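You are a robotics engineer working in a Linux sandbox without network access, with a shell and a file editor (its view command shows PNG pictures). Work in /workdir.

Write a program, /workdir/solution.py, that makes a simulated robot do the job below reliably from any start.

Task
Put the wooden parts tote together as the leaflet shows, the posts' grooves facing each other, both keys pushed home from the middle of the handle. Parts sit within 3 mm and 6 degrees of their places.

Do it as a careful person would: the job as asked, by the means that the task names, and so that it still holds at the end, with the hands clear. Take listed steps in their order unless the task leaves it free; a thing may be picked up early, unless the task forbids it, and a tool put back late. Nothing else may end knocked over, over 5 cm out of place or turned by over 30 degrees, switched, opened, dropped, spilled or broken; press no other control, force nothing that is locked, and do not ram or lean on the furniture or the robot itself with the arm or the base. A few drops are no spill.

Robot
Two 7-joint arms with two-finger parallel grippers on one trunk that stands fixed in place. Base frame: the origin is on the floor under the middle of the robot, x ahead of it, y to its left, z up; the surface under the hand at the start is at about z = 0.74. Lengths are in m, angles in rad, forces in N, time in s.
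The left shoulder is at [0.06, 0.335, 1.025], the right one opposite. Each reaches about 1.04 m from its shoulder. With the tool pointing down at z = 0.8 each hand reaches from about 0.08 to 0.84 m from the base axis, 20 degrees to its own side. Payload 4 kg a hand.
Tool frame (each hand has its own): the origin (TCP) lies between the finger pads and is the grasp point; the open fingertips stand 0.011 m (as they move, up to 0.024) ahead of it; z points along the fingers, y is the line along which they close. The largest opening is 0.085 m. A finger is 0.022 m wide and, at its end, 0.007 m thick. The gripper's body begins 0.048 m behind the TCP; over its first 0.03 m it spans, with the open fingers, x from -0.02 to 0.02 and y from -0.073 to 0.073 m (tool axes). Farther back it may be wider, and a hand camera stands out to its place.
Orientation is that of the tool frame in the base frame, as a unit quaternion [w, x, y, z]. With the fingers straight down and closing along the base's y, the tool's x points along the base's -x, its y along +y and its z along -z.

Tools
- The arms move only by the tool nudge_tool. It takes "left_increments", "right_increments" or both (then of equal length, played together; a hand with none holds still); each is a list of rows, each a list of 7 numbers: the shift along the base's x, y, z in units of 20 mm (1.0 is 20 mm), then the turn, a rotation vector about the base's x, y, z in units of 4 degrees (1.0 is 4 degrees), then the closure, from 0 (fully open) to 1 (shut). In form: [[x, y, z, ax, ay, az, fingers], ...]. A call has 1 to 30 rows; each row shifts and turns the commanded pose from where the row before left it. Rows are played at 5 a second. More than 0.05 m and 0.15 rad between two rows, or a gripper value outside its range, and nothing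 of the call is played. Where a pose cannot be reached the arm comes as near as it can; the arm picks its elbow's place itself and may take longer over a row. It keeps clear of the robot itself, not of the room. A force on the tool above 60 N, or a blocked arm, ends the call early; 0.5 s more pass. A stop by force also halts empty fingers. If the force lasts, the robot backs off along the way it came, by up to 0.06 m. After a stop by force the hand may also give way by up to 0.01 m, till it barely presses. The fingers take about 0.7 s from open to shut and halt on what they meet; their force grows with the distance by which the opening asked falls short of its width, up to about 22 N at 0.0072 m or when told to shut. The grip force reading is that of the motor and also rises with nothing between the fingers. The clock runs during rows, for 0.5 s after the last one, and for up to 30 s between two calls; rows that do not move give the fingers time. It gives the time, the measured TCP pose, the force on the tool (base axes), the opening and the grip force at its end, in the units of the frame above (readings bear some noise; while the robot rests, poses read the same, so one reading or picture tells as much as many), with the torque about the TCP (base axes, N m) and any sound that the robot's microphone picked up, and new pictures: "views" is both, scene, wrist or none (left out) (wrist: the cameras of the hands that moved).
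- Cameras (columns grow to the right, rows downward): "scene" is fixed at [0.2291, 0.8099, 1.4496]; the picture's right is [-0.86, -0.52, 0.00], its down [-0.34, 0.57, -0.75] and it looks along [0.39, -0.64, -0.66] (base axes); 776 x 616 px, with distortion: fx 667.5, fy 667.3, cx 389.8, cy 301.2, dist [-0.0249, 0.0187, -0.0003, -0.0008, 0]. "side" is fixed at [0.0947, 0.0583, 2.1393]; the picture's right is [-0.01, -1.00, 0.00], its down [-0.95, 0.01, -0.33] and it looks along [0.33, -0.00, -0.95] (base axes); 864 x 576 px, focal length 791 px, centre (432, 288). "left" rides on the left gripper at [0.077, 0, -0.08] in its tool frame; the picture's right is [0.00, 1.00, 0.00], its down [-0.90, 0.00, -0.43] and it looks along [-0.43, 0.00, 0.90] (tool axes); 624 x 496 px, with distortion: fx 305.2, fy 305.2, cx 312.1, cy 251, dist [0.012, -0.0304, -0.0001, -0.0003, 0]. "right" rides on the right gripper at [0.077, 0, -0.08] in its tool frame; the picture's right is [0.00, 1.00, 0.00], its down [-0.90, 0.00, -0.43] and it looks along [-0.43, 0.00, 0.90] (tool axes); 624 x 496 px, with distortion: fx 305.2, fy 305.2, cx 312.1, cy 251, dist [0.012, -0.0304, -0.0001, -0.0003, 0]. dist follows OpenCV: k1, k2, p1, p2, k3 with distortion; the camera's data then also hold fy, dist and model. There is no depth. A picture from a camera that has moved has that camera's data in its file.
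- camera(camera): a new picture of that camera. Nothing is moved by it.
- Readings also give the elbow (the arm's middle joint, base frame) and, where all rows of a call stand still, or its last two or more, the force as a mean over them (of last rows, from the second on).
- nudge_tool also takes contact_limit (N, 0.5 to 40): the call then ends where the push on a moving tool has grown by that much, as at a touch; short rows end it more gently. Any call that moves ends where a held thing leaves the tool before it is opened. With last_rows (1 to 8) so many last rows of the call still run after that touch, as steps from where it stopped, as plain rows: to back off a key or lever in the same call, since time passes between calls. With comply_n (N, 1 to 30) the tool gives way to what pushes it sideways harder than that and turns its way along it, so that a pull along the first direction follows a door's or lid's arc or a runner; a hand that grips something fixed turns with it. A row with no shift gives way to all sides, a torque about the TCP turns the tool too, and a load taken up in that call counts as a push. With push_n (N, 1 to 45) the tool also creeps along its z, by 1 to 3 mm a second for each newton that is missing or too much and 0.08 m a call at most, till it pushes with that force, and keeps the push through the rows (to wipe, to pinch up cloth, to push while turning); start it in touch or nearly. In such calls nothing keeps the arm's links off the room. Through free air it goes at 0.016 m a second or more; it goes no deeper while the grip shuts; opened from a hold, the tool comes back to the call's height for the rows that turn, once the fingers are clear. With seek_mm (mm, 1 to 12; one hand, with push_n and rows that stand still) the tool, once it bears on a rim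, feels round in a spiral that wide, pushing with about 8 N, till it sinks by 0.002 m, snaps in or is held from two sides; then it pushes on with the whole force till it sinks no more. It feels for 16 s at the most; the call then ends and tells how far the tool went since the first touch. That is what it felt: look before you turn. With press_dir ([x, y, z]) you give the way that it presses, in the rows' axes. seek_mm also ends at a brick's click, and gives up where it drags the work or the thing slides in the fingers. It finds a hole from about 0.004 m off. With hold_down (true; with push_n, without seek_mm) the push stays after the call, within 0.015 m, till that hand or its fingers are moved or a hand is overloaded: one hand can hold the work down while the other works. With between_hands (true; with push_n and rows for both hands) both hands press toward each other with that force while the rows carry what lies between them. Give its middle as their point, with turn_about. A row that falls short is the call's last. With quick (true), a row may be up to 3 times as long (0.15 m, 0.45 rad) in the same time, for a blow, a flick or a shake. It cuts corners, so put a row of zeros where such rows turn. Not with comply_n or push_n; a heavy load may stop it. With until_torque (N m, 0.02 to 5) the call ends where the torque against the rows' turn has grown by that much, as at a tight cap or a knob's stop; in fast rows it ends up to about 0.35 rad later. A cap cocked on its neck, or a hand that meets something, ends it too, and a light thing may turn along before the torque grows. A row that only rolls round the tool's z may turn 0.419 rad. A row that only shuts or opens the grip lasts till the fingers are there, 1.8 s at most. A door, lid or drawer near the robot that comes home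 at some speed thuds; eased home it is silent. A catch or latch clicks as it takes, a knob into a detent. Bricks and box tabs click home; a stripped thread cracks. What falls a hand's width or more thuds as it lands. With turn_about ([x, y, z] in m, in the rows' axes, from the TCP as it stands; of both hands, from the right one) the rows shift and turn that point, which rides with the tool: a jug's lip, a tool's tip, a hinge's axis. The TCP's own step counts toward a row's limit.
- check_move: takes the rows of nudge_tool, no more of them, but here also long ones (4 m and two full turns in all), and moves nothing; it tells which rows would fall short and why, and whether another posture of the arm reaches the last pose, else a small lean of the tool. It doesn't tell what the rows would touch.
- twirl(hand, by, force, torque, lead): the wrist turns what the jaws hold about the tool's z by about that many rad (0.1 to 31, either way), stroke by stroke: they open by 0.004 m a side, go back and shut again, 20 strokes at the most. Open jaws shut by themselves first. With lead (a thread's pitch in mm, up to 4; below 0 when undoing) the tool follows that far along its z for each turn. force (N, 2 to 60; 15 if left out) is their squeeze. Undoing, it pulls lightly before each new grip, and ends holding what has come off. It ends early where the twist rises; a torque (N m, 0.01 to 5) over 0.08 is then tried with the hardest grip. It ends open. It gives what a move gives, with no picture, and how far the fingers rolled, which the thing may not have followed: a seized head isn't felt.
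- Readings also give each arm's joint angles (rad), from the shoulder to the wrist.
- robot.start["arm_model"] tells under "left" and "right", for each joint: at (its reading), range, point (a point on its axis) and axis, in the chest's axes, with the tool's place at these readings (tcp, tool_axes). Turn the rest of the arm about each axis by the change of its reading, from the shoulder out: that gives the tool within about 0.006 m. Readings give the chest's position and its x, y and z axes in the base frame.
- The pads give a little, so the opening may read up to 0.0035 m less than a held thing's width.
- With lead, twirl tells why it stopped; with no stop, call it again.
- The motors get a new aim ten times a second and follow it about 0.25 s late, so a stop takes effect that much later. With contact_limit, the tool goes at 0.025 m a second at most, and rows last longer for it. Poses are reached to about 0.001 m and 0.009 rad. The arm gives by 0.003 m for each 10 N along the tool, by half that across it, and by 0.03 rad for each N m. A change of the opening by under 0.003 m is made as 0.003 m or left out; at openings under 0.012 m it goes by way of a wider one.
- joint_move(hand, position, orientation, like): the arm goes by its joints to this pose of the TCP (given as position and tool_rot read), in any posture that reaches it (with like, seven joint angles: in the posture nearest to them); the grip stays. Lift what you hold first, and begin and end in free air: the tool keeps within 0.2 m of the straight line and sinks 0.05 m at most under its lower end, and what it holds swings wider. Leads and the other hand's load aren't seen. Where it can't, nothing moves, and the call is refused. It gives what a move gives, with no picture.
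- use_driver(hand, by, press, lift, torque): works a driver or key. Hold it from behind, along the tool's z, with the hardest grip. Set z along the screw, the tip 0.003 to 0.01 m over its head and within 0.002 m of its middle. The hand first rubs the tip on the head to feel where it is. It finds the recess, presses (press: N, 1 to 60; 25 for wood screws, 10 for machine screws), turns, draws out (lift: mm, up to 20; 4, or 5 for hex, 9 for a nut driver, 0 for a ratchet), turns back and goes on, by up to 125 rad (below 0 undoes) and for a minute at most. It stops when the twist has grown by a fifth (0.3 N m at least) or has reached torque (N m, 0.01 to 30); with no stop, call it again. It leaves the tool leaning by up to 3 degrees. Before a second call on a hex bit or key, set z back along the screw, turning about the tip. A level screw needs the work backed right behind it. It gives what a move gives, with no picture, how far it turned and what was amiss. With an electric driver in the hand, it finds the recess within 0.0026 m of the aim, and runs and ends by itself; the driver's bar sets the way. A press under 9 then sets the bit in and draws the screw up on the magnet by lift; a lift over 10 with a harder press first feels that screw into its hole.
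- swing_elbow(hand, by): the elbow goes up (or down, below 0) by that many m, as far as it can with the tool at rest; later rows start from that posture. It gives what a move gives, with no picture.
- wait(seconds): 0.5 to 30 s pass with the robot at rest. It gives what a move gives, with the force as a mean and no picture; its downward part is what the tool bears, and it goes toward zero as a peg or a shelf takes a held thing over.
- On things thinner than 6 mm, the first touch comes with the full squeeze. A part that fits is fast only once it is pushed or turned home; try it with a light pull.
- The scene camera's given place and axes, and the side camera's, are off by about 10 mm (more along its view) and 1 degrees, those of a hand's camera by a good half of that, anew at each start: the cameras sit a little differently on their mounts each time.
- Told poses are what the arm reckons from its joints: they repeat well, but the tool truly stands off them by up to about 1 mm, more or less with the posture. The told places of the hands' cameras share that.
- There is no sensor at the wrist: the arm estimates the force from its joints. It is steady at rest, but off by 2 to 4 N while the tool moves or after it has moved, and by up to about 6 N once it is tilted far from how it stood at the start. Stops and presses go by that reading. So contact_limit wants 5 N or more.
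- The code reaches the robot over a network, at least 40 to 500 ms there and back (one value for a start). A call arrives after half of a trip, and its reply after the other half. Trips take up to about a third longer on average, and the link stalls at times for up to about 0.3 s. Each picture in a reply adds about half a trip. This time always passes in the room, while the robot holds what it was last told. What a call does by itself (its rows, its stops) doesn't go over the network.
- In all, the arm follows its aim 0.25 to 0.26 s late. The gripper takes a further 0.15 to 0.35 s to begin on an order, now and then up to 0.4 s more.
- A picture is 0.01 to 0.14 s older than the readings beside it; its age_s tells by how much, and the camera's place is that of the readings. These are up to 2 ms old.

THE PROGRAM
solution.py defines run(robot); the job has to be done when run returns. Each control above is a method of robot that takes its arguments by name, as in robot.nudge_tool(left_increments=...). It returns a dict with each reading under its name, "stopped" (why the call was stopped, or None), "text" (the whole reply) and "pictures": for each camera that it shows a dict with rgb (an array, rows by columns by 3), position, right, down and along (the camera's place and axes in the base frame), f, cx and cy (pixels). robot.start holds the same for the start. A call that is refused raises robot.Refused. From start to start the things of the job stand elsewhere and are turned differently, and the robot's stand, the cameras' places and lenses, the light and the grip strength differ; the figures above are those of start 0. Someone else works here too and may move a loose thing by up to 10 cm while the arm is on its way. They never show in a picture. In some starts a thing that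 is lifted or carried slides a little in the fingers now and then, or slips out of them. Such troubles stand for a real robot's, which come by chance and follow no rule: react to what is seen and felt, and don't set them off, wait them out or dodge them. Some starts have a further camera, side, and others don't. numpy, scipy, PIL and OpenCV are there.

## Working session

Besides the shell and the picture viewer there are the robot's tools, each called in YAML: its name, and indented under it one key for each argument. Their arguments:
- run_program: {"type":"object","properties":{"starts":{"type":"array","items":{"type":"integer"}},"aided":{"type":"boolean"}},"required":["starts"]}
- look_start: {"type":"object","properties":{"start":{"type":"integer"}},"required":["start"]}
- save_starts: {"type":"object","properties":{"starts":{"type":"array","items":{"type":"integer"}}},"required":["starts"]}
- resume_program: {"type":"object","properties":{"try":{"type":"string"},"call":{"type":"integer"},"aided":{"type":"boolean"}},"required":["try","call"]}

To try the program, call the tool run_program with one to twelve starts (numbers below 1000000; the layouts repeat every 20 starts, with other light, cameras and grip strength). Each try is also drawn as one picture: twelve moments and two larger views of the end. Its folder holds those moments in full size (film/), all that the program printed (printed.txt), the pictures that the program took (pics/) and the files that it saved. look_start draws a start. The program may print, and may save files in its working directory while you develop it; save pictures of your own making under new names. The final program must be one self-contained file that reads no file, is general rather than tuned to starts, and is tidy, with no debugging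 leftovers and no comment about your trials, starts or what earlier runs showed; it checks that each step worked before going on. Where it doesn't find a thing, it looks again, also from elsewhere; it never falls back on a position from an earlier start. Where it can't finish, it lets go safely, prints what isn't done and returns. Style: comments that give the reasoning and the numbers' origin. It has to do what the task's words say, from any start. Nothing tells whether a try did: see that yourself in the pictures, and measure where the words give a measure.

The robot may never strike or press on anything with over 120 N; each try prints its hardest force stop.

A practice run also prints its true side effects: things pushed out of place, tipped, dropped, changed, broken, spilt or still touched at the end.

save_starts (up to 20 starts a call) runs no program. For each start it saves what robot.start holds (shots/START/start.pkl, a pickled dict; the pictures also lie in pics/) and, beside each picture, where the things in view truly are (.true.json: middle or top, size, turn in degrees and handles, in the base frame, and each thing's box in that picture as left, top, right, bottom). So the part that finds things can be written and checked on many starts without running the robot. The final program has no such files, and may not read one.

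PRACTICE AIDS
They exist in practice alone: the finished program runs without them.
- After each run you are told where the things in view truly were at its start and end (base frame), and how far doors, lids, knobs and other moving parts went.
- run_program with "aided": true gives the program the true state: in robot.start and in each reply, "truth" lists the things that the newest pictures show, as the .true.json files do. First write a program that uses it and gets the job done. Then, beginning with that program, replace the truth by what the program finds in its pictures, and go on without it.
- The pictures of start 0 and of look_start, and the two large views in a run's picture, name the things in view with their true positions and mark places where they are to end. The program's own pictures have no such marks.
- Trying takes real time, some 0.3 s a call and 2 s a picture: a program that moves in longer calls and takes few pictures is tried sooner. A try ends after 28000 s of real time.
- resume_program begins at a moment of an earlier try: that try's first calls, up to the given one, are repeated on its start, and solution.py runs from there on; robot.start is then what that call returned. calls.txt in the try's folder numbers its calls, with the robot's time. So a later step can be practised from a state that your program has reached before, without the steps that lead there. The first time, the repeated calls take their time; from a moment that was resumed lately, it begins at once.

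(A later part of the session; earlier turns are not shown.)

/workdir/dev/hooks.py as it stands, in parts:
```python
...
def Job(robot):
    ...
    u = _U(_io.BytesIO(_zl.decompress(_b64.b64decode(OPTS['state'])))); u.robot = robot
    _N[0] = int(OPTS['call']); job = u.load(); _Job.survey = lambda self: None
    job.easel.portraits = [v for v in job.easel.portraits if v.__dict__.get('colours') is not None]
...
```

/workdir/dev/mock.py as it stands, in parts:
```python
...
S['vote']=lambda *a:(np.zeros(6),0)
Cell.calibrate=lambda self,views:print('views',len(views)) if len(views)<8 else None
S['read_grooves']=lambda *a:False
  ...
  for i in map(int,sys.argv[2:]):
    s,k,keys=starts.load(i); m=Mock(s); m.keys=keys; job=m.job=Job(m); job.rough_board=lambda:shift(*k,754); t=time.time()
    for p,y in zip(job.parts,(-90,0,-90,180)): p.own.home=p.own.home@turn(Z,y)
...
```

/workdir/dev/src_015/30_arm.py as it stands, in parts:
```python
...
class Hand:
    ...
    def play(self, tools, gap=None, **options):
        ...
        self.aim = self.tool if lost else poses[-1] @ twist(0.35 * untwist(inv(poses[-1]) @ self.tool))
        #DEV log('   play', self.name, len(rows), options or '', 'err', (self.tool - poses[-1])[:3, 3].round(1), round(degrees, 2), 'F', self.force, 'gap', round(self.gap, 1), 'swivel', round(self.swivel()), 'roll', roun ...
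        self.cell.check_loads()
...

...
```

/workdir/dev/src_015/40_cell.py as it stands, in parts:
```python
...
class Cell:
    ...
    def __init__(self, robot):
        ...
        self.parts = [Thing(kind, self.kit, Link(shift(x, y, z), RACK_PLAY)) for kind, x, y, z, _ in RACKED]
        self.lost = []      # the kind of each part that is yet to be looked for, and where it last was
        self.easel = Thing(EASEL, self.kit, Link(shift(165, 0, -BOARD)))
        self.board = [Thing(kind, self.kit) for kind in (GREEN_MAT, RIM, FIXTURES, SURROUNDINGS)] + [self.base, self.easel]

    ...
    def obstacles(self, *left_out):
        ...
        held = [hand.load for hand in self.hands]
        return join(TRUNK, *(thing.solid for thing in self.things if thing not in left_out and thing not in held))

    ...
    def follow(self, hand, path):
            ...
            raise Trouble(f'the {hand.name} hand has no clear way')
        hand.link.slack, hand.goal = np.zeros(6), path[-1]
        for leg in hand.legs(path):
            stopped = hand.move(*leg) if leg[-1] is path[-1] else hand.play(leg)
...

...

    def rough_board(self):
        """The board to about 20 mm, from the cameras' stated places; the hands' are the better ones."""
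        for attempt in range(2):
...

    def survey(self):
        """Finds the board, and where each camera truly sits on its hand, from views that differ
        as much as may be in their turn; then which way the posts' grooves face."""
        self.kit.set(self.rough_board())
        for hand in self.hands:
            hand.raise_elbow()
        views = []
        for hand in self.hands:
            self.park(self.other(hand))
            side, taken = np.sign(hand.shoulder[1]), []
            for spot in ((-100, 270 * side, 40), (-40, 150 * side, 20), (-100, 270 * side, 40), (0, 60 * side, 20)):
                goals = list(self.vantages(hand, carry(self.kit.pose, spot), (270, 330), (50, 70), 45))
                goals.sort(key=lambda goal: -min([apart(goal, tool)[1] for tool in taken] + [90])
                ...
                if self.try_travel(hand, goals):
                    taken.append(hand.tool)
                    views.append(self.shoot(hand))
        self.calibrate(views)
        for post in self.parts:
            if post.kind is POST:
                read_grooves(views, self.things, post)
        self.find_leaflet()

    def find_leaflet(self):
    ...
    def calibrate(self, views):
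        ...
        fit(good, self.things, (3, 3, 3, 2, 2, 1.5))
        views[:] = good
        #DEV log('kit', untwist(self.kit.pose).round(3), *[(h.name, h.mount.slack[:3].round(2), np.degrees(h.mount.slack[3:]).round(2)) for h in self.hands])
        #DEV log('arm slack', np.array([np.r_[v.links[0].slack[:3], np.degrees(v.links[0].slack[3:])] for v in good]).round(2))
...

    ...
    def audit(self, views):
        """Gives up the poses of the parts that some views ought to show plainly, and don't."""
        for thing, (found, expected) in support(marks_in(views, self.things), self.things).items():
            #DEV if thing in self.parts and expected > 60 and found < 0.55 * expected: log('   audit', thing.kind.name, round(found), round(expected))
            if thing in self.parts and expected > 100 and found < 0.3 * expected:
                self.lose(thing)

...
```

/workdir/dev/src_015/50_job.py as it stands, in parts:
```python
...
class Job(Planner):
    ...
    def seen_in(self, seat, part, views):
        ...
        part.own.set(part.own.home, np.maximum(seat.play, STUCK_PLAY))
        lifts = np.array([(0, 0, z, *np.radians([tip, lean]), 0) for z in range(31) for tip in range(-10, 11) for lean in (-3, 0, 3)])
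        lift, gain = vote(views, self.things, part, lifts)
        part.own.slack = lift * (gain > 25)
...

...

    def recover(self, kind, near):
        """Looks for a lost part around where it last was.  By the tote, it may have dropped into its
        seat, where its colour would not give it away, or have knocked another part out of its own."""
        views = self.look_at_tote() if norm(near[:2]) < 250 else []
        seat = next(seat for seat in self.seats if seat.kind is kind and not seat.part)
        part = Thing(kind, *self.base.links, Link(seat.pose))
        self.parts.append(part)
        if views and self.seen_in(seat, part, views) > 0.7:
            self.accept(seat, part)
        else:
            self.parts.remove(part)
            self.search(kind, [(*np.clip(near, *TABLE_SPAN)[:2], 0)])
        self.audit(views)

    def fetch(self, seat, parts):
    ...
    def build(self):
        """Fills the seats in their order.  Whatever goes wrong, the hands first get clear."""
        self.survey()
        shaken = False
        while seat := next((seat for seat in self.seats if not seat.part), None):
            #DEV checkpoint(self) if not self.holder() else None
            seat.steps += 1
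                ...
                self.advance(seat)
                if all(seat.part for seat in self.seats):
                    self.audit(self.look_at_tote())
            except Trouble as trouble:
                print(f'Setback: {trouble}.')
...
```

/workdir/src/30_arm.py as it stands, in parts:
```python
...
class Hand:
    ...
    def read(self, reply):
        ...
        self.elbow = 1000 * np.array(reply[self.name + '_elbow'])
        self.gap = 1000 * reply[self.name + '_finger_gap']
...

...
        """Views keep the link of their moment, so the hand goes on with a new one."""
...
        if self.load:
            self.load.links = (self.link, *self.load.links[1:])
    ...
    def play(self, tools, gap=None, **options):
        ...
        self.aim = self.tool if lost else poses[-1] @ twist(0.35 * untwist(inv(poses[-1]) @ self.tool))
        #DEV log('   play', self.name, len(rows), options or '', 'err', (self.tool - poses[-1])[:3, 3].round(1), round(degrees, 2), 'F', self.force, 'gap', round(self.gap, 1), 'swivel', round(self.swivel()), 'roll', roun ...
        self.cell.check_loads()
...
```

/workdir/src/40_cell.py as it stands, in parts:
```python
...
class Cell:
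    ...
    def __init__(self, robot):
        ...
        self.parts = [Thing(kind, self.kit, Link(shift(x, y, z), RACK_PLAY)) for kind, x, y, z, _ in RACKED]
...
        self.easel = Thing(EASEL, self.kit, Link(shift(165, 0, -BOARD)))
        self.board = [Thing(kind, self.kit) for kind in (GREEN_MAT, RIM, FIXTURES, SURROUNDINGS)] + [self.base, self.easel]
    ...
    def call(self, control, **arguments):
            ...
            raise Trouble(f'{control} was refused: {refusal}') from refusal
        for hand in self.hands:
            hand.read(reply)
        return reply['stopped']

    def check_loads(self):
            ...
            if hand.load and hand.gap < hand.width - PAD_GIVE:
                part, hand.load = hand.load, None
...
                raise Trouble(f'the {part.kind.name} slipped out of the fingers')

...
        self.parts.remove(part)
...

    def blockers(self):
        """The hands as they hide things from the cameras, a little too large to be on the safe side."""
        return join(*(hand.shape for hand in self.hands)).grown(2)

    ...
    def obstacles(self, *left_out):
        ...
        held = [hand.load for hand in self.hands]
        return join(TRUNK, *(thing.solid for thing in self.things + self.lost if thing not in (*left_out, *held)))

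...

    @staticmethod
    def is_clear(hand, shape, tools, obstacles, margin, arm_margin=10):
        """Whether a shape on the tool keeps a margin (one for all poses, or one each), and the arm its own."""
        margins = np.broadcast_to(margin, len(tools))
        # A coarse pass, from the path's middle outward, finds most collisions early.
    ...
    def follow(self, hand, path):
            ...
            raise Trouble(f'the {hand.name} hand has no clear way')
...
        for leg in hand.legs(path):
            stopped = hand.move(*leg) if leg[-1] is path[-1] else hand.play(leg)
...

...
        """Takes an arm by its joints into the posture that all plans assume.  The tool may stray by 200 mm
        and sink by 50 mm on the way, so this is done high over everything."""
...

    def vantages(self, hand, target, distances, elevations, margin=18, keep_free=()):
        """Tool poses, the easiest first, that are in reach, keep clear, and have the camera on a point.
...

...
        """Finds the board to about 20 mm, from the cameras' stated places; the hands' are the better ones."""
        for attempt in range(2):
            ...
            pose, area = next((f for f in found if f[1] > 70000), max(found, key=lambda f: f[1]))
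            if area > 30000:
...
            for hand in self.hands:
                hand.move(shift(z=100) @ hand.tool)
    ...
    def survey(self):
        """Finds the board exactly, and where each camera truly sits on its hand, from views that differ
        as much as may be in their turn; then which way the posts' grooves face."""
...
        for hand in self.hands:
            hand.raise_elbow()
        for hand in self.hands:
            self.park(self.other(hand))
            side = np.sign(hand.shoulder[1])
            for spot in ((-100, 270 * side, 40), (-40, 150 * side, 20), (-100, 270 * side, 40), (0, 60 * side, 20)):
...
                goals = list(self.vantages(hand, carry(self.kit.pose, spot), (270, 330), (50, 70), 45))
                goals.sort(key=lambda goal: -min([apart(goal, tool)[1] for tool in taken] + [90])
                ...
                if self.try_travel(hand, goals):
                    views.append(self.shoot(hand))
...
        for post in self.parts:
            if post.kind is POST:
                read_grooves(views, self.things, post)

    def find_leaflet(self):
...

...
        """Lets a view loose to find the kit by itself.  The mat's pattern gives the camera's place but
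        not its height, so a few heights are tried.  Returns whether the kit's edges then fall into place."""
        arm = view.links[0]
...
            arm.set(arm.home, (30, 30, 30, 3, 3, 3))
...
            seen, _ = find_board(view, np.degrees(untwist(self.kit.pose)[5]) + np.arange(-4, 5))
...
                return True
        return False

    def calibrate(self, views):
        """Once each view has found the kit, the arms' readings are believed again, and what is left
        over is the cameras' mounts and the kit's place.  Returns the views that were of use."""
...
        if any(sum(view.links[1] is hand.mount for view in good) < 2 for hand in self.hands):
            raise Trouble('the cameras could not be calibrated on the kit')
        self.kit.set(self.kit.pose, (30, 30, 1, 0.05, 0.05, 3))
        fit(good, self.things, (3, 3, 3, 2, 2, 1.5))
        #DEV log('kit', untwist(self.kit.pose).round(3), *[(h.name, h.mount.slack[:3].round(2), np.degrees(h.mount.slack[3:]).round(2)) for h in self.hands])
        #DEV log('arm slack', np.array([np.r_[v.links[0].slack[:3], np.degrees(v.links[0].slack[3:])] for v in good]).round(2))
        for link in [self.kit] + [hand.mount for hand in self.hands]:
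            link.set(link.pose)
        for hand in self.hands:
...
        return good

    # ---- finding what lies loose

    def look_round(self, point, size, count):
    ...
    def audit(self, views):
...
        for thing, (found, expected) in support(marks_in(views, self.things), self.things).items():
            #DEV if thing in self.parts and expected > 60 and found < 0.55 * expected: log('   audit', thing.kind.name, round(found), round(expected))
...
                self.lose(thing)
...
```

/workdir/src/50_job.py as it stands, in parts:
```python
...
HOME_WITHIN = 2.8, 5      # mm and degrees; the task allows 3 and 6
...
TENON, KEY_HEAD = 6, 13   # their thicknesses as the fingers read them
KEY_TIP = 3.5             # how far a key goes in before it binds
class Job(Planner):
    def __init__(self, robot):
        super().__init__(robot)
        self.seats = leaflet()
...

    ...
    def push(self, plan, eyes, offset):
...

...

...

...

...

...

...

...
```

```bash
cd /workdir/dev && cp -r ../src src_015 && cat > e1.py <<'E'
from ed import sub
# ---- arm
sub('30_arm.py', """        self.gap = 1000 * reply[self.name + '_finger_gap']
        self.force = np.array(reply[self.name + '_contact_force'])
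        # Views keep the link of their moment, so each reading gets a new one.
        slack, self.link = self.link.slack, Link(self.tool, ARM_PLAY)
        self.link.slack = slack
""", """        self.gap = 1000 * reply[self.name + '_finger_gap']
        #DEV self.force, self.joints = np.array(reply[self.name + '_contact_force']), np.degrees(reply[self.name + '_joint angles']).round()
        # The shoulder has two postures for each place of the elbow; in this one its stops keep the elbow from rising.
        self.flipped = reply[self.name + '_joint angles'][1] < 0
        self.relink(self.link.slack)

    def relink(self, slack=(0,) * 6):
        \"\"\"Views keep the link of their moment, so the hand goes on with a new one.\"\"\"
        self.link = Link(self.tool, ARM_PLAY)
        self.link.slack = np.array(slack, float)
""")
sub('30_arm.py', "'roll', round(self.roll_now()), stopped or '', level=2)", "'roll', round(self.roll_now()), 'FLIPPED' * bool(self.flipped), stopped or '', level=2)")
# ---- cell
sub('40_cell.py', """        self.lost = []      # the kind of each part that is yet to be looked for, and where it last was
""", """        self.lost = []      # the parts that are yet to be looked for, each where it is likeliest to be
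        self.first_views = []
""")
sub('40_cell.py', """                part, hand.load = hand.load, None
                self.lose(part)
                raise Trouble(f'the {part.kind.name} slipped out of the fingers')

    def lose(self, part):
        \"\"\"Forgets a part's pose, all but the neighbourhood.\"\"\"
        self.parts.remove(part)
        self.lost.append((part.kind, carry(inv(self.kit.pose) @ part.pose, middle_of(part.kind))))
        if part.seat:
            part.seat.part = part.seat.started = None
""", """                part, hand.load = hand.load, None
                self.lose(part, part.solid.points[:, 2].min() - TABLE_Z - BOARD)
                raise Trouble(f'the {part.kind.name} slipped out of the fingers')

    def lose(self, part, fall=0):
        self.parts.remove(part)
        self.lost.append(Thing(part.kind, Link(shift(z=-fall) @ part.pose)))
""")
sub('40_cell.py', "for thing in self.things if thing not in left_out and thing not in held))", "for thing in self.things + self.lost if thing not in (*left_out, *held)))")
sub('40_cell.py', """        hand.link.slack, hand.goal = np.zeros(6), path[-1]
""", """        hand.relink()
        hand.goal = path[-1]
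""")
sub('40_cell.py', """    def vantages(self""", """    def unflip(self, hand):
        \"\"\"Takes an arm by its joints into the posture that all plans assume.  The tool may stray by 200 mm
        and sink by 50 mm on the way, so this is done high over everything.\"\"\"
        goal = shift(z=50) @ self.parking(hand)
        hand.move(hand.leaned(shift(z=max(goal[2, 3] - hand.tool[2, 3], 0)) @ hand.tool), contact_limit=20)
        x, y, z, w = Rotation.from_matrix(goal[:3, :3]).as_quat().tolist()
        self.call('joint_move', hand=hand.name, position=(goal[:3, 3] / 1000).tolist(), orientation=[w, x, y, z],
                  like=[0, 0.5, 0, 1.3, 0, 1.3, 0])
        hand.aim = hand.tool
        #DEV log('UNFLIP', hand.name, hand.joints, round(hand.swivel()), round(hand.roll_now()))

    def vantages(self""")
sub('40_cell.py', """        self.kit.set(self.rough_board())
        for hand in self.hands:
            hand.raise_elbow()
        views = []
        for hand in self.hands:
            self.park(self.other(hand))
            side, taken = np.sign(hand.shoulder[1]), []
            for spot in ((-100, 270 * side, 40), (-40, 150 * side, 20), (-100, 270 * side, 40), (0, 60 * side, 20)):
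                goals""", """        views = self.first_views
        for hand in self.hands:
            hand.raise_elbow()
        for hand in self.hands:
            self.park(self.other(hand))
            side = np.sign(hand.shoulder[1])
            for spot in ((-100, 270 * side, 40), (-40, 150 * side, 20), (-100, 270 * side, 40), (0, 60 * side, 20)):
                taken = [view.links[0].home for view in views if view.links[1] is hand.mount]
                goals""")
sub('40_cell.py', """                    taken.append(hand.tool)
                    views.append(self.shoot(hand))
        self.calibrate(views)
        for post in self.parts:
            if post.kind is POST:
                read_grooves(views, self.things, post)
        self.find_leaflet()
""", """                    views.append(self.shoot(hand))
        views = self.calibrate(views)
        for post in self.parts:
            if post.kind is POST:
                read_grooves(views, self.things, post)
""")
sub('40_cell.py', """    def calibrate(self, views):
        # First each view is let loose to find the kit by itself; then the arms' readings are believed again,
        # and what is left over is the cameras' mounts and the kit's place.
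        steady = [thing for thing in self.things if thing.kind is not POST]
        for view in views:
            seen, _ = find_board(view, np.degrees(untwist(self.kit.pose)[5]) + np.arange(-4, 5))
            arm = view.links[0]
            arm.set(arm.home, (30, 30, 30, 3, 3, 3))
            arm.slack = untwist(inv(arm.home) @ self.kit.pose @ inv(seen) @ arm.home)
            fit([view], self.things, (10, 8, 6, 4, 3, 2), links=[arm])
        good = []
        for view in views:
            found, expected = np.sum([support(marks_in([view], self.things), self.things)[t] for t in steady], 0)
            #DEV log('view', round(found), round(expected), view.links[0].slack.round(3))
            if found > 0.6 * expected and found > 100:
                good.append(view)
                view.links[0].play = Link(SAME, ARM_PLAY).play
        if""", """    def finds_kit(self, view):
        \"\"\"Lets a view loose to find the kit by itself.  The mat's pattern gives the camera's place but
        not its height, so a few heights are tried.  Returns whether the kit's edges then fall into place.\"\"\"
        arm = view.links[0]
        for height in (0, 7, -7, 14, -14, 21, -21, 28, -28):
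            arm.set(arm.home, (30, 30, 30, 3, 3, 3))
            arm.slack = untwist(inv(arm.home) @ shift(z=height) @ arm.home)
            seen, _ = find_board(view, np.degrees(untwist(self.kit.pose)[5]) + np.arange(-4, 5))
            arm.slack = untwist(inv(arm.home) @ self.kit.pose @ inv(seen) @ arm.pose)
            tally = fit([view], self.things, (12, 10, 8, 6, 4, 3, 2), links=[arm])
            found, expected = np.sum([tally[thing] for thing in self.things if thing.kind is not POST], 0)
            #DEV log('view', height, round(found), round(expected), arm.slack.round(3))
            if found > max(0.65 * expected, 100):
                arm.play = Link(SAME, ARM_PLAY).play
                return True
        return False

    def calibrate(self, views):
        \"\"\"Once each view has found the kit, the arms' readings are believed again, and what is left
        over is the cameras' mounts and the kit's place.  Returns the views that were of use.\"\"\"
        good = list(filter(self.finds_kit, views))
        if""")
sub('40_cell.py', """        views[:] = good
""", "")
sub('40_cell.py', """        for hand in self.hands:
            hand.link.slack = np.zeros(6)
""", """        for hand in self.hands:
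            hand.relink()
        return good
""")
sub('40_cell.py', '''    def rough_board(self):
        """The board to about 20 mm,''', '''    def find_kit(self):
        """Finds the board to about 20 mm,''')
sub('40_cell.py', """            if area > 30000:
                return pose
""", """            if area > 30000:
                return self.kit.set(pose)
""")
sub('40_cell.py', '''        """Finds the board, and where each camera''', '''        """Finds the board exactly, and where each camera''')
sub('40_cell.py', '''        """Gives up the poses of the parts that some views ought to show plainly, and don't."""''',
 '''        """A falling part may knock others over.  Gives up the poses of those that some views ought to show plainly, and don't."""''')
sub('40_cell.py', "if thing in self.parts and expected > 100 and found < 0.3 * expected:", "if thing in self.parts and self.base.own not in thing.links and expected > 100 and found < 0.3 * expected:")
# ---- job
sub('50_job.py', """        self.seats = leaflet()
""", """        self.seats = leaflet()
        self.groove, self.crossing = (next(seat for seat in self.seats if seat.kind is kind) for kind in (LONG, SHORT))
        self.preparations = [self.find_kit, self.survey, self.find_leaflet]
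""")
sub('50_job.py', """        lifts = np.array([(0, 0, z, *np.radians([tip, lean]), 0) for z in range(31) for tip in range(-10, 11) for lean in (-3, 0, 3)])
""", """        leans = np.linspace(-GROOVE_LEAN, GROOVE_LEAN, 21) if seat is self.groove else (-3, 0, 3)
        lifts = np.array([(0, 0, z, *np.radians([tip, lean]), 0) for z in range(31) for tip in range(-10, 11) for lean in leans])
""")
sub('50_job.py', """TENON, KEY_HEAD""", """GROOVE_LEAN = 16          # degrees; so far the long divider can fall over in its groove
TENON, KEY_HEAD""")
sub('50_job.py', '''    @staticmethod
    def accept(seat, part):
        """Counts a seat as filled if the part's middle is near enough to its place."""
''', '''    def accept(self, seat, part):
        """Counts a seat as filled if the part's middle is near enough to its place."""
''')
sub('50_job.py', """            part.seat, seat.part = seat, part
        return bool(seat.part)
""", '''            part.seat, seat.part = seat, part
        elif seat is self.groove and carry(twist(part.own.slack), seat.joints)[:, 2].max() < 3:
            seat.started = part
        return bool(seat.part)

    # ---- the long divider, which a jolt can tip over in its groove till a short one crosses it

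    def review_divider(self, views):
        """It is taken to stand as before unless the views show it otherwise."""
        seat, part = self.groove, self.groove.part
        seat.part = part.seat = None
        share = self.seen_in(seat, part, views)
        if share < 0.25:
            self.lose(part)
            raise Trouble('the long divider has left its groove')
        if share < 0.5:
            part.own.slack = np.zeros(6)
        if not self.accept(seat, part):
            raise Trouble('the long divider does not stand straight')

    def straighten(self, seat):
        """The fingers come down astride its top, wide enough for a lean either way, and shut where it ought to be."""
        part, seat.started, wide = seat.started, None, 52
        obstacles, options = join(self.obstacles(part), part.solid), []
        for hand, grasp in itertools.product(self.hands, grasps(LONG)):
            on = self.base.pose @ part.own.home @ shift(z=10) @ grasp.tool
            way = [hand.leaned(shift(z=HOVER) @ on), on]
            cost = hand.strain(np.array(way)).max() + hand.dislike(way[0]) + grasp.cost
            if cost < np.inf and self.is_clear(hand, opened(wide, 0), way, obstacles, 1.5):
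                options.append((cost, Take(hand, part, grasp), way))
        if options:
            _, take, (over, on) = min(options, key=lambda option: option[0])
            hand = take.hand
            #DEV log('STRAIGHTEN', hand.name, take.grasp.tool[:3, 2].round(2), take.grasp.tool[:3, 3].round())
            self.travel(hand, over, wide, [on])
            self.look(hand)
            if self.close_on(take, hand.reading_for(hand.link.pose, on)):
                hand.set_gap(take.grasp.width + AJAR)
                hand.move(over)
                part.own.slack = np.zeros(6)
                self.accept(seat, part)
                self.review_divider(self.look_at_tote())
''')
sub('50_job.py', '''    def recover(self, kind, near):
        """Looks for a lost part around where it last was.  By the tote, it may have dropped into its
        seat, where its colour would not give it away, or have knocked another part out of its own."""
        views = self.look_at_tote() if norm(near[:2]) < 250 else []
        seat = next(seat for seat in self.seats if seat.kind is kind and not seat.part)
        part = Thing(kind, *self.base.links, Link(seat.pose))
        self.parts.append(part)
        if views and self.seen_in(seat, part, views) > 0.7:
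            self.accept(seat, part)
        else:
            self.parts.remove(part)
            self.search(kind, [(*np.clip(near, *TABLE_SPAN)[:2], 0)])
        self.audit(views)
''', '''    def recover(self, lost):
        """Looks for a lost part around where it last was.  By the tote, it may be in its seat, where its
        colour would not give it away, and it may have jolted the long divider."""
        near = carry(inv(self.kit.pose) @ lost.pose, middle_of(lost.kind))
        views = self.look_at_tote() if norm(near[:2]) < 250 else []
        seat = next(seat for seat in self.seats if seat.kind is lost.kind and not seat.part)
        part = Thing(lost.kind, *self.base.links, Link(seat.pose, seat.play))
        self.parts.append(part)
        if views and self.seen_in(seat, part, views) > 0.6:
            self.accept(seat, part)
        else:
            self.parts.remove(part)
            self.search(lost.kind, [(*np.clip(near, *TABLE_SPAN)[:2], 0)])
        self.lost.remove(lost)
        if views and seat is not self.groove and self.groove.part and not self.crossing.part:
            self.review_divider(views)
''')
sub('50_job.py', """        fallen = [part""", """        if seat is self.crossing:
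            self.review_divider(self.look_at_tote())
        fallen = [part""")
sub('50_job.py', """        if self.holder():
            self.deliver(self.holder(), seat)
        elif self.lost:
            self.recover(*self.lost.pop(0))
        elif seat.started:
            self.press_key(seat)
""", """        flipped = [hand for hand in self.hands if hand.flipped and not hand.load and self.find_kit not in self.preparations]
        if flipped and seat.steps % 2 == 0:
            self.unflip(flipped[0])
        elif self.preparations:
            self.preparations[0]()
            del self.preparations[0]
        elif self.holder():
            self.deliver(self.holder(), seat)
        elif self.lost:
            self.recover(self.lost[0])
        elif seat.started:
            (self.press_key if seat.kind is KEY else self.straighten)(seat)
""")
sub('50_job.py', """        self.survey()
        shaken = False
""", """        shaken = False
""")
sub('50_job.py', """                if all(seat.part for seat in self.seats):
                    self.audit(self.look_at_tote())
""", "")
sub('50_job.py', "#DEV checkpoint(self) if not self.holder() else None", "#DEV checkpoint(self) if not self.holder() and not self.preparations else None")
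E
python3 e1.py; cat ed.py; cat ../build.py; cat x.sh
```

```text
def sub(p,a,b):
    p='/workdir/src/'+p; s=open(p).read(); assert s.count(a)==1,(p,a,s.count(a)); open(p,'w').write(s.replace(a,b))
"""python3 build.py [dev] : concatenates src/*.py into solution.py (dev adds the hooks in dev/hooks.py)"""
import glob, sys, re
def source(dev=False):
    s=''.join(open(f).read() for f in sorted(glob.glob('/workdir/src/[0-9]*.py')))
    if dev: s=re.sub(r'^(\s*)#DEV ',r'\1',s,flags=re.M)
    else: s=re.sub(r'^\s*#DEV .*\n','',s,flags=re.M)
    return s
if __name__=='__main__':
    dev=len(sys.argv)>1
    s=source(dev)
    if dev:
        o=dict(a.split('=',1) for a in sys.argv[2:])
        if 'state' in o:
            import base64
            o['call']=re.search(r'state_(\d+)',o['state'])[1]; o['state']=base64.b64encode(open(o['state'],'rb').read()).decode()
        if 'extra' in o: o['extra']=open(o['extra']).read()
        s+='\n\nOPTS='+repr(o)+'\n'+open('/workdir/dev/hooks.py').read()
    open('/workdir/solution.py','w').write(s)
    print(len(s.splitlines()),'lines')
#!/bin/bash
# mock on all distinct kit places
cd /workdir/dev
(python3 mock.py ${1:-0} 0 1 2 4 5 8 > /tmp/m1.txt 2>&1 &  python3 mock.py ${1:-0} 9 10 12 13 18 7 17 > /tmp/m2.txt 2>&1; wait)
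grep -h "^start\|TROUBLE\|Error\|views" /tmp/m1.txt /tmp/m2.txt | cut -c1-200
```

```bash
cd /workdir/dev && cat > e2.py <<'E'
from ed import sub
sub('50_job.py', """        flipped = [hand for hand in self.hands if hand.flipped and not hand.load and self.find_kit not in self.preparations]
        if flipped and seat.steps % 2 == 0:
            self.unflip(flipped[0])
        elif self.preparations:
""", """        if self.preparations:
""")
sub('50_job.py', """                self.advance(seat)
""", """                self.advance(seat)
                for hand in self.hands:
                    if hand.flipped and not hand.load:
                        self.unflip(hand)
""")
sub('50_job.py', """        part, seat.started, wide = seat.started, None, 52
""", """        part, wide = seat.started, 52
""")
sub('50_job.py', """        if options:
            _, take, (over, on) = min(options, key=lambda option: option[0])
            hand = take.hand
            #DEV log('STRAIGHTEN', hand.name, take.grasp.tool[:3, 2].round(2), take.grasp.tool[:3, 3].round())
            self.travel(hand, over, wide, [on])
            self.look(hand)
            if self.close_on(take, hand.reading_for(hand.link.pose, on)):
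                hand.set_gap(take.grasp.width + AJAR)
                hand.move(over)
                part.own.slack = np.zeros(6)
                self.accept(seat, part)
                self.review_divider(self.look_at_tote())
""", """        if not options:
            seat.started = None
            raise Trouble('no hand has room to straighten the long divider')
        _, take, (over, on) = min(options, key=lambda option: option[0])
        hand = take.hand
        #DEV log('STRAIGHTEN', hand.name, take.grasp.tool[:3, 2].round(2), take.grasp.tool[:3, 3].round())
        self.travel(hand, over, wide, [on])
        self.look(hand)
        if self.close_on(take, hand.reading_for(hand.link.pose, on)):
            hand.set_gap(take.grasp.width + AJAR)
            hand.move(over)
        self.review_divider(part, self.look_at_tote())
""")
sub('50_job.py', '''    def review_divider(self, views):
        """It is taken to stand as before unless the views show it otherwise."""
        seat, part = self.groove, self.groove.part
        seat.part = part.seat = None
''', '''    def review_divider(self, part, views):
        """It is taken to stand straight unless the views show it otherwise."""
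        seat = self.groove
        seat.part = seat.started = part.seat = None
''')
sub('50_job.py', "            self.review_divider(views)\n", "            self.review_divider(self.groove.part, views)\n")
sub('50_job.py', """        if seat is self.crossing:
            self.review_divider(self.look_at_tote())""", """        if seat is self.crossing:
            self.review_divider(self.groove.part, self.look_at_tote())""")
sub('../dev/hooks.py', "job = u.load(); _Job.survey = lambda self: None", "job = u.load()")
sub('../dev/mock.py', "job.rough_board=lambda:shift(*k,754)", "job.preparations[0]=lambda:job.kit.set(shift(*k,754))")
sub('../dev/mock.py', "Cell.calibrate=lambda self,views:print('views',len(views)) if len(views)<8 else None", "Cell.calibrate=lambda self,views:(print('views',len(views)) if len(views)<8 else None) or views\nCell.unflip=lambda *a:None")
E
python3 e2.py
cat > c3.py <<'E'
import vis,replay,numpy as np,sys,glob,os,time,starts
S=vis.load(); globals().update({k:v for k,v in S.items() if k[:2]!='__'})
out=[]; S['log']=lambda *a,**k: out.append(a)
class R: pass
rng=np.random.default_rng(1); extra=float(sys.argv[1])
for run in sys.argv[2:]:
    run=os.path.basename(run); L=[]
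    for k,o in replay.fits(S,run,lambda k:k<100):
        L.append(o)
        if len(L)==8: break
    res=[]; t=time.time()
    for views,things,_,_ in L:
        c=Cell.__new__(Cell); c.board,c.parts=things,[]; c.kit=things[0].links[0]
        v=views[0]; v.links[1].slack=rng.normal(size=6)*v.links[1].play*extra
        out.clear(); ok=c.finds_kit(v); a=out[-1]; res.append(f"{a[1] if ok else 'FAIL'}:{a[2]/a[3]:.2f}"+''.join(f'({b[2]/b[3]:.2f})' for b in out[:-1] if b[2]/b[3]>.5))
    print(run,*res,round(time.time()-t),flush=True)
E
(python3 c3.py 0 ../runs/014* > /tmp/c1.txt & python3 c3.py 0 ../runs/015* > /tmp/c2.txt; wait); cat /tmp/c1.txt /tmp/c2.txt
```

```text
014_start20 0:0.94 0:0.88 0:0.94 0:0.94 0:0.98 0:0.94 0:0.94 0:0.94 2
014_start23 0:0.89 0:0.87 0:0.89 0:0.83 0:0.98 -7:0.96 0:0.97 0:0.94 3
014_start24 0:0.89 0:0.90 0:0.93 0:0.89 0:0.93 0:0.90 0:0.87 0:0.92 2
014_start25 0:0.88 0:0.66 -14:0.89 0:0.83 0:0.96 0:0.92 0:0.92 0:0.92 3
014_start27 0:0.90 0:0.92 0:0.91 0:0.96 0:0.93 0:0.92 0:0.91 0:0.93 2
014_start28 0:0.89 0:0.86 0:0.77 0:0.88 0:0.95 0:0.92 0:0.91 0:0.93 2
014_start29 0:0.87 0:0.89 0:0.68 0:0.93 0:0.92 0:0.90 0:0.89 0:0.92 2
014_start30 0:0.92 0:0.89 0:0.92 0:0.87 0:0.98 0:0.95 0:0.95 0:0.94 2
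014_start31 0:0.86 0:0.86 0:0.91 0:0.86 0:0.95 0:0.94 0:0.96 0:0.95 2
014_start32 0:0.87 -14:0.93 0:0.81 0:0.87 0:0.96 0:0.93 0:0.93 0:0.94 4
014_start37 0:0.89 0:0.93 0:0.84 0:0.94 0:0.84 0:0.93 0:0.89 0:0.91 2
014_start39 0:0.90 -7:0.91(0.65)(0.60) 0:0.85 0:0.93 0:0.98 -7:0.94(0.63) 0:0.91 0:0.96 4
015_start40 0:0.87 0:0.89 0:0.87 0:0.91 -7:0.96 -7:0.92 -7:0.90 0:0.92 4
015_start41 0:0.86 0:0.87 0:0.81 0:0.87 0:0.94 0:0.93 0:0.90 0:0.94 2
015_start42 0:0.88 0:0.95 0:0.84 0:0.95 0:0.96 0:0.94 0:0.95 0:0.94 2
015_start44 0:0.84 0:0.88 0:0.92 0:0.94 0:0.91 0:0.89 0:0.93 0:0.90 3
015_start45 0:0.88 0:0.92 0:0.84 0:0.91 0:0.93 0:0.92 0:0.91 0:0.91 2
015_start48 0:0.94 0:0.93 0:0.86 0:0.93 0:0.97 0:0.94 0:0.95 0:0.96 2
015_start49 0:0.78 0:0.85 0:0.84 0:0.90 -7:0.93 -14:0.91 -7:0.93 0:0.89 5
015_start50 0:0.85 0:0.86 -14:0.91(0.55) 0:0.90 0:0.93 0:0.93 0:0.89 0:0.94 4
015_start52 0:0.83 0:0.86 0:0.82 0:0.88 0:0.95 0:0.94 0:0.92 0:0.95 2
015_start53 0:0.87 0:0.87 0:0.90 0:0.93 0:0.97 0:0.93 0:0.92 0:0.94 2
015_start57 0:0.83 0:0.86 -14:0.92 -14:0.94 0:0.97 0:0.91 0:0.93 -7:0.91(0.60) 6
015_start58 0:0.82 -7:0.89(0.53) 0:0.82 0:0.90 0:0.94 0:0.90 -7:0.91 0:0.92 4
```

```bash
cd /workdir/dev && cat > e3.py <<'E'
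from ed import sub
sub('40_cell.py', """        arm = view.links[0]
        for height in (0, 7, -7, 14, -14, 21, -21, 28, -28):
            arm.set(arm.home, (30, 30, 30, 3, 3, 3))
""", """        arm, results = view.links[0], []
        arm.set(arm.home, (30, 30, 30, 3, 3, 3))
        for height in range(-28, 29, 7):
""")
sub('40_cell.py', """            #DEV log('view', height, round(found), round(expected), arm.slack.round(3))
            if found > max(0.65 * expected, 100):
                arm.play = Link(SAME, ARM_PLAY).play
                return True
        return False
""", """            results.append((found / max(expected, 150), arm.slack))
        arm.set(arm.home, ARM_PLAY)
        share, arm.slack = max(results, key=lambda result: result[0])
        #DEV log('view', round(share, 2), sum(r[0] > share - 0.03 for r in results), arm.slack.round(3))
        return share > 0.65
""")
E
python3 e3.py
sed -i 's/res.append(f.*/res.append(f"{a[1]}:{a[2]}")/' c3.py
(python3 c3.py 1 ../runs/014_start2[3589] ../runs/014_start39 > /tmp/c1.txt & python3 c3.py 1 ../runs/015_start4[09] ../runs/015_start5[078] > /tmp/c2.txt; wait); cat /tmp/c1.txt /tmp/c2.txt
cat > l1.py <<'E'
import vis,replay,numpy as np,sys
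S=vis.load(); globals().update({k:v for k,v in S.items() if k[:2]!='__'})
for run,n in (('015_start48',449),('015_start45',442),('015_start48',422)):
    L=[o for k,o in replay.fits(S,run,lambda k:k==n) if len(o[0])>1 and o[3]!='locate']
    views,things,_,_=L[0]
    j=Job.__new__(Job); j.seats=leaflet(); j.groove=j.seats[4]; j.base=[t for t in things if t.kind is BASE][0]
    j.board,j.parts=things,[]
    j.base.own.set(SAME,BASE_PLAY)
    part=[t for t in things if t.kind is LONG][-1]; part.links=(*j.base.links,Link(part.links[-1].home,j.groove.play))
    for v in views: fit([v],things,(7,5,4,2),links=v.links[:1])
    print(run,len(views),j.seen_in(j.groove,part,views),j.accept(j.groove,part),j.groove.started)
E
python3 l1.py; grep -h SITS ../runs/015_start4[14]/log.txt | tail -24 | grep -i long
```

```text
014_start23 0.89:9 0.87:5 0.89:7 0.84:6 0.98:5 0.96:2 0.97:4 0.94:7 20
014_start25 0.88:9 0.86:3 0.89:2 0.83:5 0.96:5 0.92:2 0.92:5 0.92:8 19
014_start28 0.89:9 0.86:5 0.77:5 0.88:7 0.96:6 0.92:6 0.91:5 0.93:7 18
014_start29 0.88:9 0.89:6 0.92:3 0.93:5 0.92:7 0.9:5 0.89:4 0.93:6 19
014_start39 0.9:9 0.91:6 0.85:5 0.93:6 0.98:5 0.94:2 0.91:5 0.96:7 20
015_start40 0.87:9 0.89:9 0.87:7 0.91:5 0.96:5 0.92:3 0.9:5 0.92:7 21
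015_start49 0.78:5 0.86:7 0.84:6 0.9:5 0.93:5 0.91:1 0.92:3 0.89:5 19
015_start50 0.85:9 0.86:4 0.91:3 0.9:5 0.93:5 0.94:7 0.89:7 0.94:7 20
015_start57 0.84:5 0.86:4 0.92:2 0.94:3 0.97:5 0.91:3 0.93:7 0.91:3 21
015_start58 0.82:4 0.89:4 0.82:7 0.9:6 0.94:6 0.9:3 0.92:6 0.92:8 20
   borne out 257 278 across 103 108
  SITS long divider 0.92 [-0.36 -0.22  1.06] [3.000e-02 1.236e+01 1.000e-02] gain 90
   borne out 257 278 across 103 108
015_start48 4 0.9197419454010131 False <sol.Thing object at 0x7f06cb3fbc40>
   borne out 270 313 across 109 135
  SITS long divider 0.86 [ 0.39 -0.45  1.23] [ -0.04 -14.19  -0.04] gain 81
   borne out 270 313 across 109 135
015_start45 4 0.8609516384088959 False <sol.Thing object at 0x7f06cb481c50>
   borne out 164 201 across 96 105
  SITS long divider 0.81 [-0.56 -0.23  1.09] [ 0.03 12.67 -0.11] gain 60
   borne out 164 201 across 96 105
015_start48 2 0.8094954118415968 False <sol.Thing object at 0x7f06cb3fb5b0>
 266  408.4   SITS long divider 0.95 [-0.28  0.36  0.74] [-0.04  0.53  0.02] gain 0
```

```bash
cd /workdir && for s in 41 44; do grep -E "TRUTH end" runs/015_start$s/log.txt | grep -E "key|handle|rail" | cut -c22-200;  grep SITS runs/015_start$s/log.txt | tail -12 | cut -c14-120; done; grep -E "TROUBLE|DROP |FOUND|PLAN|audit" runs/015_start41/log.txt | grep -B3 -A3 -E "no hand|not where" | cut -c1-160
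```

```text
 {'name': 'top rail', 'centre': [0.555, 0.02, 0.856], 'size': [0.236, 0.022, 0.009], 'yaw': -90.0, 'tilt': 0, 'foot_top_z': [0.852, 0.861]}
 {'name': 'handle key', 'centre': [0.615, -0.088, 0.931], 'size': [0.038, 0.016, 0.016], 'yaw': -90.0, 'tilt': 2, 'foot_top_z': [0.922, 0.939]}
 {'name': 'top rail', 'centre': [0.676, 0.02, 0.856], 'size': [0.236, 0.022, 0.009], 'yaw': 90.0, 'tilt': 0, 'foot_top_z': [0.852, 0.861]}
 {'name': 'handle key', 'centre': [0.616, 0.127, 0.931], 'size': [0.038, 0.016, 0.016], 'yaw': 90.0, 'tilt': 0, 'foot_top_z': [0.922, 0.939]}
 SITS end panel 0.89 [-0.08 -0.3   0.07] [ 0.22  0.22 -0.01] gain 40
 SITS end panel 0.95 [ 0.42  0.63 -0.26] [ 0.12 -0.17 -0.03] gain 0
 SITS side panel 0.94 [0. 0. 0.] [0. 0. 0.] gain 0
 SITS side panel 0.99 [0.02 0.   0.35] [-0.1   0.01 -0.25] gain 0
 SITS short divider 0.68 [0.37 0.43 0.33] [ 0.26 -0.97  0.45] gain 5
 SITS short divider 0.8 [ 0.43 -0.12  0.48] [-0.55  0.06  0.14] gain 0
 SITS short divider 0.93 [ 0.45 -0.35  0.3 ] [-0.23  0.23  0.7 ] gain 5
 SITS top rail 0.77 [-0.27 -0.51  0.14] [ 0.02 -7.03  0.11] gain 45
 SITS top rail 0.83 [-0.16 -0.5  -0.48] [ 0.15  0.06 -0.09] gain 0
 SITS handle 0.77 [-0.24  0.31  0.15] [ 0.15  0.86 -0.02] gain 0
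 SITS key 0.75 [ 0.3  -0.4   0.66] [-2.48 -1.42 -0.01] gain 3
 SITS key 0.66 [ 0.32 -1.    1.4 ] [-3.29  0.72  0.08] gain 6
 {'name': 'top rail', 'centre': [0.525, -0.03, 0.856], 'size': [0.236, 0.022, 0.009], 'yaw': 90.0, 'tilt': 0, 'foot_top_z': [0.852, 0.861]}
 {'name': 'handle key', 'centre': [0.466, -0.138, 0.93], 'size': [0.038, 0.016, 0.016], 'yaw': -90.0, 'tilt': 1, 'foot_top_z': [0.922, 0.939]}
 {'name': 'top rail', 'centre': [0.406, -0.03, 0.856], 'size': [0.236, 0.022, 0.009], 'yaw': -90.0, 'tilt': 0, 'foot_top_z': [0.852, 0.861]}
 {'name': 'handle key', 'centre': [0.465, 0.078, 0.931], 'size': [0.038, 0.016, 0.016], 'yaw': 90.0, 'tilt': 1, 'foot_top_z': [0.922, 0.939]}
 SITS end panel 0.93 [0.54 0.11 0.14] [ 0.1  -0.15  0.08] gain 0
 SITS end panel 0.94 [-0.08 -0.08 -0.45] [-0.17 -0.02 -0.45] gain 0
 SITS side panel 0.98 [0.07 0.   0.28] [-0.02  0.01  0.01] gain 0
 SITS side panel 0.06 [0. 0. 0.] [0. 0. 0.] gain 1
 SITS short divider 0.96 [ 0.22 -0.07  0.52] [ 0.26 -0.05  0.03] gain 0
 SITS short divider 0.94 [-0.14  0.09  0.35] [-0.53 -0.02  0.09] gain 0
 SITS short divider 0.66 [-0.13 -0.14  0.41] [0.55 0.06 0.19] gain 0
 SITS top rail 0.77 [-0.19  0.06 -0.44] [0.02 1.18 0.19] gain 0
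 SITS top rail 0.86 [ 1.03 -0.08  0.42] [ 0.02 -2.34  0.1 ] gain 16
 SITS handle 0.91 [ 0.28 -0.21  0.01] [-0.03  0.69  0.17] gain 0
 SITS key 0.72 [ 0.25 -0.34  0.48] [-1.27 -1.58  0.23] gain 0
 SITS key 0.85 [-0.88 -0.85  0.68] [-2.3   0.55 -0.03] gain 1
 223  319.6 FOUND post [ 14.5 159.2  15.3] up [0.46 0.89 0.  ] heading 107
 223  319.6    audit post 66 196
 223  319.6 PLAN post [-60. 105.] right from [-130. -190.] tool z [-0.21  0.   -0.98] y [0. 1. 0.] at [ 2.  0. 92.] area 130
 264  383.4 TROUBLE no hand can take the post where it lies
 317  457.9 FOUND post [ 26.3 163.   14.5] up [ 0.89  0.45 -0.  ] heading -73
 317  457.9    audit post 78 151
 317  457.9 PLAN post [ -60. -105.] left from [-25. 147.] tool z [-1. -0.  0.] y [-0.  1. -0.] at [21. -0. -4.] area 60
--
1016 1527.3    audit long divider 59 139
1016 1527.3    audit top rail 193 601
1016 1527.3 PLAN handle [0. 0.] left from [-18.  -2.] tool z [ 0.    0.21 -0.98] y [-1.  0.  0.] at [ 0. -2. 21.] area 130
1024 1553.7 TROUBLE the handle is not where it was
1117 1696.9 FOUND handle [-20.5  -4.7 113.4] up [-0.01 -0.    1.  ] heading -129
1117 1696.9    audit end panel 66 146
1117 1696.9    audit short divider 28 64
```

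```bash
cd /workdir && grep -B46 -m1 "short divider would not" runs/015_start44/log.txt | grep -vE "play|borne|slide" | cut -c1-170; echo; grep -B46 -m1 "short divider would not" runs/015_start58/log.txt | grep -vE "play|borne|slide" | cut -c1-170; echo; grep -B9 -m1 "fingers missed" runs/015_start57/log.txt | cut -c1-170
```

```text
 662 1089.9   observe 0.95 moved [ 0. -0. -0.] [ 0.  -0.2  0. ] base [ 0.18 -0.03]
 663 1092.8    poise [[-0.51, -0.0, -0.25], [-0.23, -0.0, -0.56]]
 664 1094.2    poise [[-0.21, -0.1, -0.15], [0.07, -0.1, -0.46]]
 665 1096.3   pushed to 4 [[0.09, -0.1, 0.25], [0.37, -0.1, -0.06]] [ 1.  -0.4 -0.4]
 666 1102.6   pushed to 81.5 [[0.39, -0.0, 0.85], [0.66, -0.0, 0.54]] [-1.6  1.   0.5]
 668 1102.6   observe 0.98 moved [ 0.2 -0.  -1.2] [ 0.   1.3 -0.1] base [ 0.16 -0.03]
 668 1102.6   seen [[0.29, -1.31, 0.48], [0.62, -1.29, 2.67]]
 672 1110.4   observe 0.96 moved [-0.3  0.   1.2] [-0.1 -1.   0. ] base [0.2  0.01]
 673 1113.4    poise [[-0.28, 0.1, 0.52], [0.03, 0.1, 0.47]]
 674 1115.6   pushed to 4 [[-0.48, -0.0, -0.08], [-0.18, -0.0, -0.13]] [ 0.4  0.1 -0.2]
 675 1121.8   pushed to 81.5 [[0.61, -0.63, 0.25], [0.92, -0.63, 0.42]] [0.3 0.5 0.8]
 677 1121.8   observe 0.98 moved [ 0.1 -0.  -1.2] [ 0.1  1.2 -0.1] base [ 0.15 -0.01]
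 677 1121.8   seen [[0.76, -1.77, 0.34], [1.05, -1.75, 2.68]]
 681 1129.7   observe 0.97 moved [-0.2  0.   1. ] [-0.1 -1.   0.1] base [0.19 0.05]
 682 1132.9    poise [[-0.43, -0.36, 0.77], [-0.23, -0.36, 0.54]]
 683 1134.2    poise [[-0.43, -0.26, 0.07], [-0.23, -0.26, -0.16]]
 684 1136.4   pushed to 4 [[-0.32, 0.33, -0.33], [-0.11, 0.33, -0.56]] [ 1.6  0.7 -0.2]
 685 1142.6   pushed to 81.5 [[0.39, 0.5, 0.7], [0.6, 0.5, 0.69]] [ 0.8 -0.8 -0.4]
 687 1142.6   observe 0.98 moved [ 0.2 -0.1 -1.1] [ 0.1  1.3 -0. ] base [0.12 0.05]
 687 1142.6   seen [[0.79, -0.93, 0.51], [0.87, -0.9, 3.13]]
 688 1149.3 TROUBLE the short divider would not go in

 549  778.2    poise [[0.16, -0.89, -0.09], [-0.08, -0.89, 0.03]]
 550  779.4    poise [[0.36, -0.09, 0.21], [0.12, -0.09, 0.33]]
 551  781.4   pushed to 4 [[0.66, -0.19, 0.01], [0.42, -0.19, 0.13]] [ 0.6 -0.9  0.9]
 552  787.5   pushed to 81.5 [[-0.58, -0.05, 0.51], [-0.15, -0.05, 0.39]] [-0.5 -1.8  3.7]
 554  787.5   observe 0.89 moved [-0.7 -0.  -1.3] [ 0.1  0.4 -0.1] base [ 0.46 -0.12]
 554  787.5   seen [[-1.51, -0.48, 2.64], [-0.05, -0.47, 1.64]]
 558  794.3   observe 0.96 moved [0.7 0.  1.2] [ 0.1 -0.5  0.1] base [ 0.27 -0.07]
 559  796.4    poise [[-0.07, -0.19, -0.41], [-0.01, -0.19, -0.37]]
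 560  798.3   pushed to 4 [[0.13, 0.01, -0.01], [0.19, 0.01, 0.03]] [ 1.4 -1.2  2.2]
 561  804.3   pushed to 81.5 [[-0.69, 0.26, 0.8], [-0.63, 0.26, 0.59]] [ 0.8 -2.   5.6]
 563  804.3   observe 0.92 moved [-0.6 -0.  -1.2] [-0.1  0.3 -0.1] base [ 0.47 -0.11]
 563  804.3   seen [[-1.32, -0.57, 2.39], [-0.15, -0.56, 1.78]]
 567  811.1   observe 0.96 moved [0.6 0.  1.1] [ 0.  -0.2  0.1] base [ 0.27 -0.08]
 568  813.1    poise [[-0.55, 0.46, 0.16], [-0.18, 0.46, 0.16]]
 569  814.3    poise [[-0.65, -0.44, -0.34], [-0.28, -0.44, -0.34]]
 570  815.4    poise [[-0.25, 0.26, -0.24], [0.12, 0.26, -0.24]]
 571  817.4   pushed to 4 [[1.51, 0.78, -0.7], [0.87, 0.78, -0.26]] [-0.8 -2.3  1. ]
 572  823.4   pushed to 81.5 [[1.07, 0.51, 0.38], [0.2, 0.51, 0.6]] [ 1.1 -1.5  2.1]
 574  823.4   observe 0.86 moved [-0.3 -0.  -1. ] [-0.   0.4 -0.1] base [ 0.45 -0.13]
 574  823.4   seen [[0.24, 0.06, 2.3], [0.43, 0.06, 1.77]]
 575  829.2 TROUBLE the short divider would not go in

 488  780.4    play right 7  err [-0.3  0.9 -0.3] 0.33 F [ 0.4 -1.7  0.3] gap 42.0 swivel 3 roll -85 
 489  782.4    play right 7  err [-0.1  0.4  0.4] 0.22 F [ 1.  -1.6 -0.1] gap 42.0 swivel 6 roll -79 
 490  782.4   pick look [0.06 0.66 0.97] [-0.49 -0.37  0.19] arm [ 0.03 -0.1   0.52]
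 490  782.4   grooves [  4.  74. -69. -18.] 0
 490  782.4    borne out 66 74 across 51 58
 491  785.6    play right 9 {'contact_limit': 8} err [-0.3 -0.4  0.7] 0.35 F [-0.3 -2.2  1.4] gap 42.0 swivel 6 roll -81 
 492  787.6    play right 1  err [ 0.7 -0.2  6. ] 0.17 F [-0.3 -3.2 13.7] gap 26.1 swivel 6 roll -81 
 493  789.8    play right 1  err [0.7 0.  2.5] 0.28 F [-0.8 -1.3  1.6] gap 42.0 swivel 6 roll -81 
 494  791.1    play right 3  err [-1.3 -0.2 -8. ] 0.39 F [-0.4 -1.2  0.2] gap 42.0 swivel 6 roll -79 
 494  791.1 TROUBLE the fingers missed the post
```

```bash
cd /workdir/dev && cat > e4.py <<'E'
from ed import sub
sub('50_job.py', "        return self.miss(plan, seat.stroke - early)[:, 2].max() < 2.2\n", "        # No rim lies this near a seat, so from here the part sinks home by itself.\n        return self.miss(plan, seat.stroke - early)[:, 2].max() < min(seat.stroke / 2, 4)\n")
E
python3 e4.py
cat >> x_drop.py <<'E'
# practice: tips the long divider over in its groove
_adv = _Job.advance
def _tip(self):
    part = self.groove.part; opts = []
    for hand, grasp in itertools.product(self.hands, grasps(LONG)):
        on = self.base.pose @ part.own.home @ shift(z=14) @ grasp.tool
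        way = [hand.leaned(shift(z=HOVER) @ on), on]
        if self.is_clear(hand, opened(52, 0), way, self.obstacles(), 2): opts.append((hand.strain(np.array(way)).max() + grasp.cost, hand, way))
    _, hand, (over, on) = min(opts, key=lambda o: o[0])
    self.travel(hand, over, 20, [on]); s = _DROP['rng'].choice([-1, 1])
    hand.move(*line(over, on, 6), *line(on, shift(18 * s) @ on, 3), contact_limit=8); hand.move(shift(13 * s, 0, HOVER) @ on)
    log('TIPPED')
def _a(self, seat):
    if 'rng' in _DROP and 'tip' not in _DROP: _DROP['tip'] = _DROP['rng'].random() < 0.4
    if _DROP.get('tip') and seat is self.crossing and not self.holder():
        _DROP['tip'] = False; _tip(self)
    return _adv(self, seat)
_Job.advance = _a
E
./x.sh
```

```text
start 0 [615. 120.] ok calls 642 rows 3116 pics 170 cpu 45
start 1 [615.  20.] ok calls 607 rows 2927 pics 169 cpu 42
start 2 [565. -30.] ok calls 645 rows 3116 pics 169 cpu 43
start 4 [465. -30.] ok calls 638 rows 3055 pics 169 cpu 44
start 5 [565.  20.] ok calls 664 rows 3216 pics 170 cpu 46
start 8 [665.  20.] ok calls 646 rows 3212 pics 170 cpu 45
start 9 [515.  20.] ok calls 637 rows 3077 pics 169 cpu 42
start 10 [615. -30.] ok calls 632 rows 3035 pics 169 cpu 41
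start 12 [565.  70.] ok calls 650 rows 3153 pics 170 cpu 49
start 13 [465.  20.] ok calls 712 rows 3409 pics 170 cpu 50
start 18 [515.  70.] ok calls 643 rows 3070 pics 169 cpu 41
start 7 [465. -30.] ok calls 640 rows 3036 pics 169 cpu 42
start 17 [465.  20.] ok calls 703 rows 3367 pics 169 cpu 33
```

```bash
cd /workdir && python3 build.py dev extra=dev/x_drop.py && cat > dev/sumry.sh <<'E'
#!/bin/bash
# one line per run of a batch
for r in /workdir/runs/$1_start*; do echo "== $(basename $r) $(grep -E 'END real' $r/log.txt | cut -c1-60) | $(tail -1 $r/printed.txt | cut -c1-70)"; grep -E "TROUBLE|UNFLIP|STRAIGHTEN|TIPPED|HANDOVER|LAY|FATAL|Error|EARLY" $r/log.txt | sed -e 's/ *\([0-9]*\) *[0-9.]* /\1 /' -e 's/TROUBLE the //' -e 's/ slipped out (on purpose)/ DROP/' -e 's/HANDOVER.*/HO/' -e 's/LAY.*/LAY/' | tr '\n' ';' | cut -c1-${2:-900}; echo; done
E
chmod +x dev/sumry.sh
```

```text
2324 lines
```

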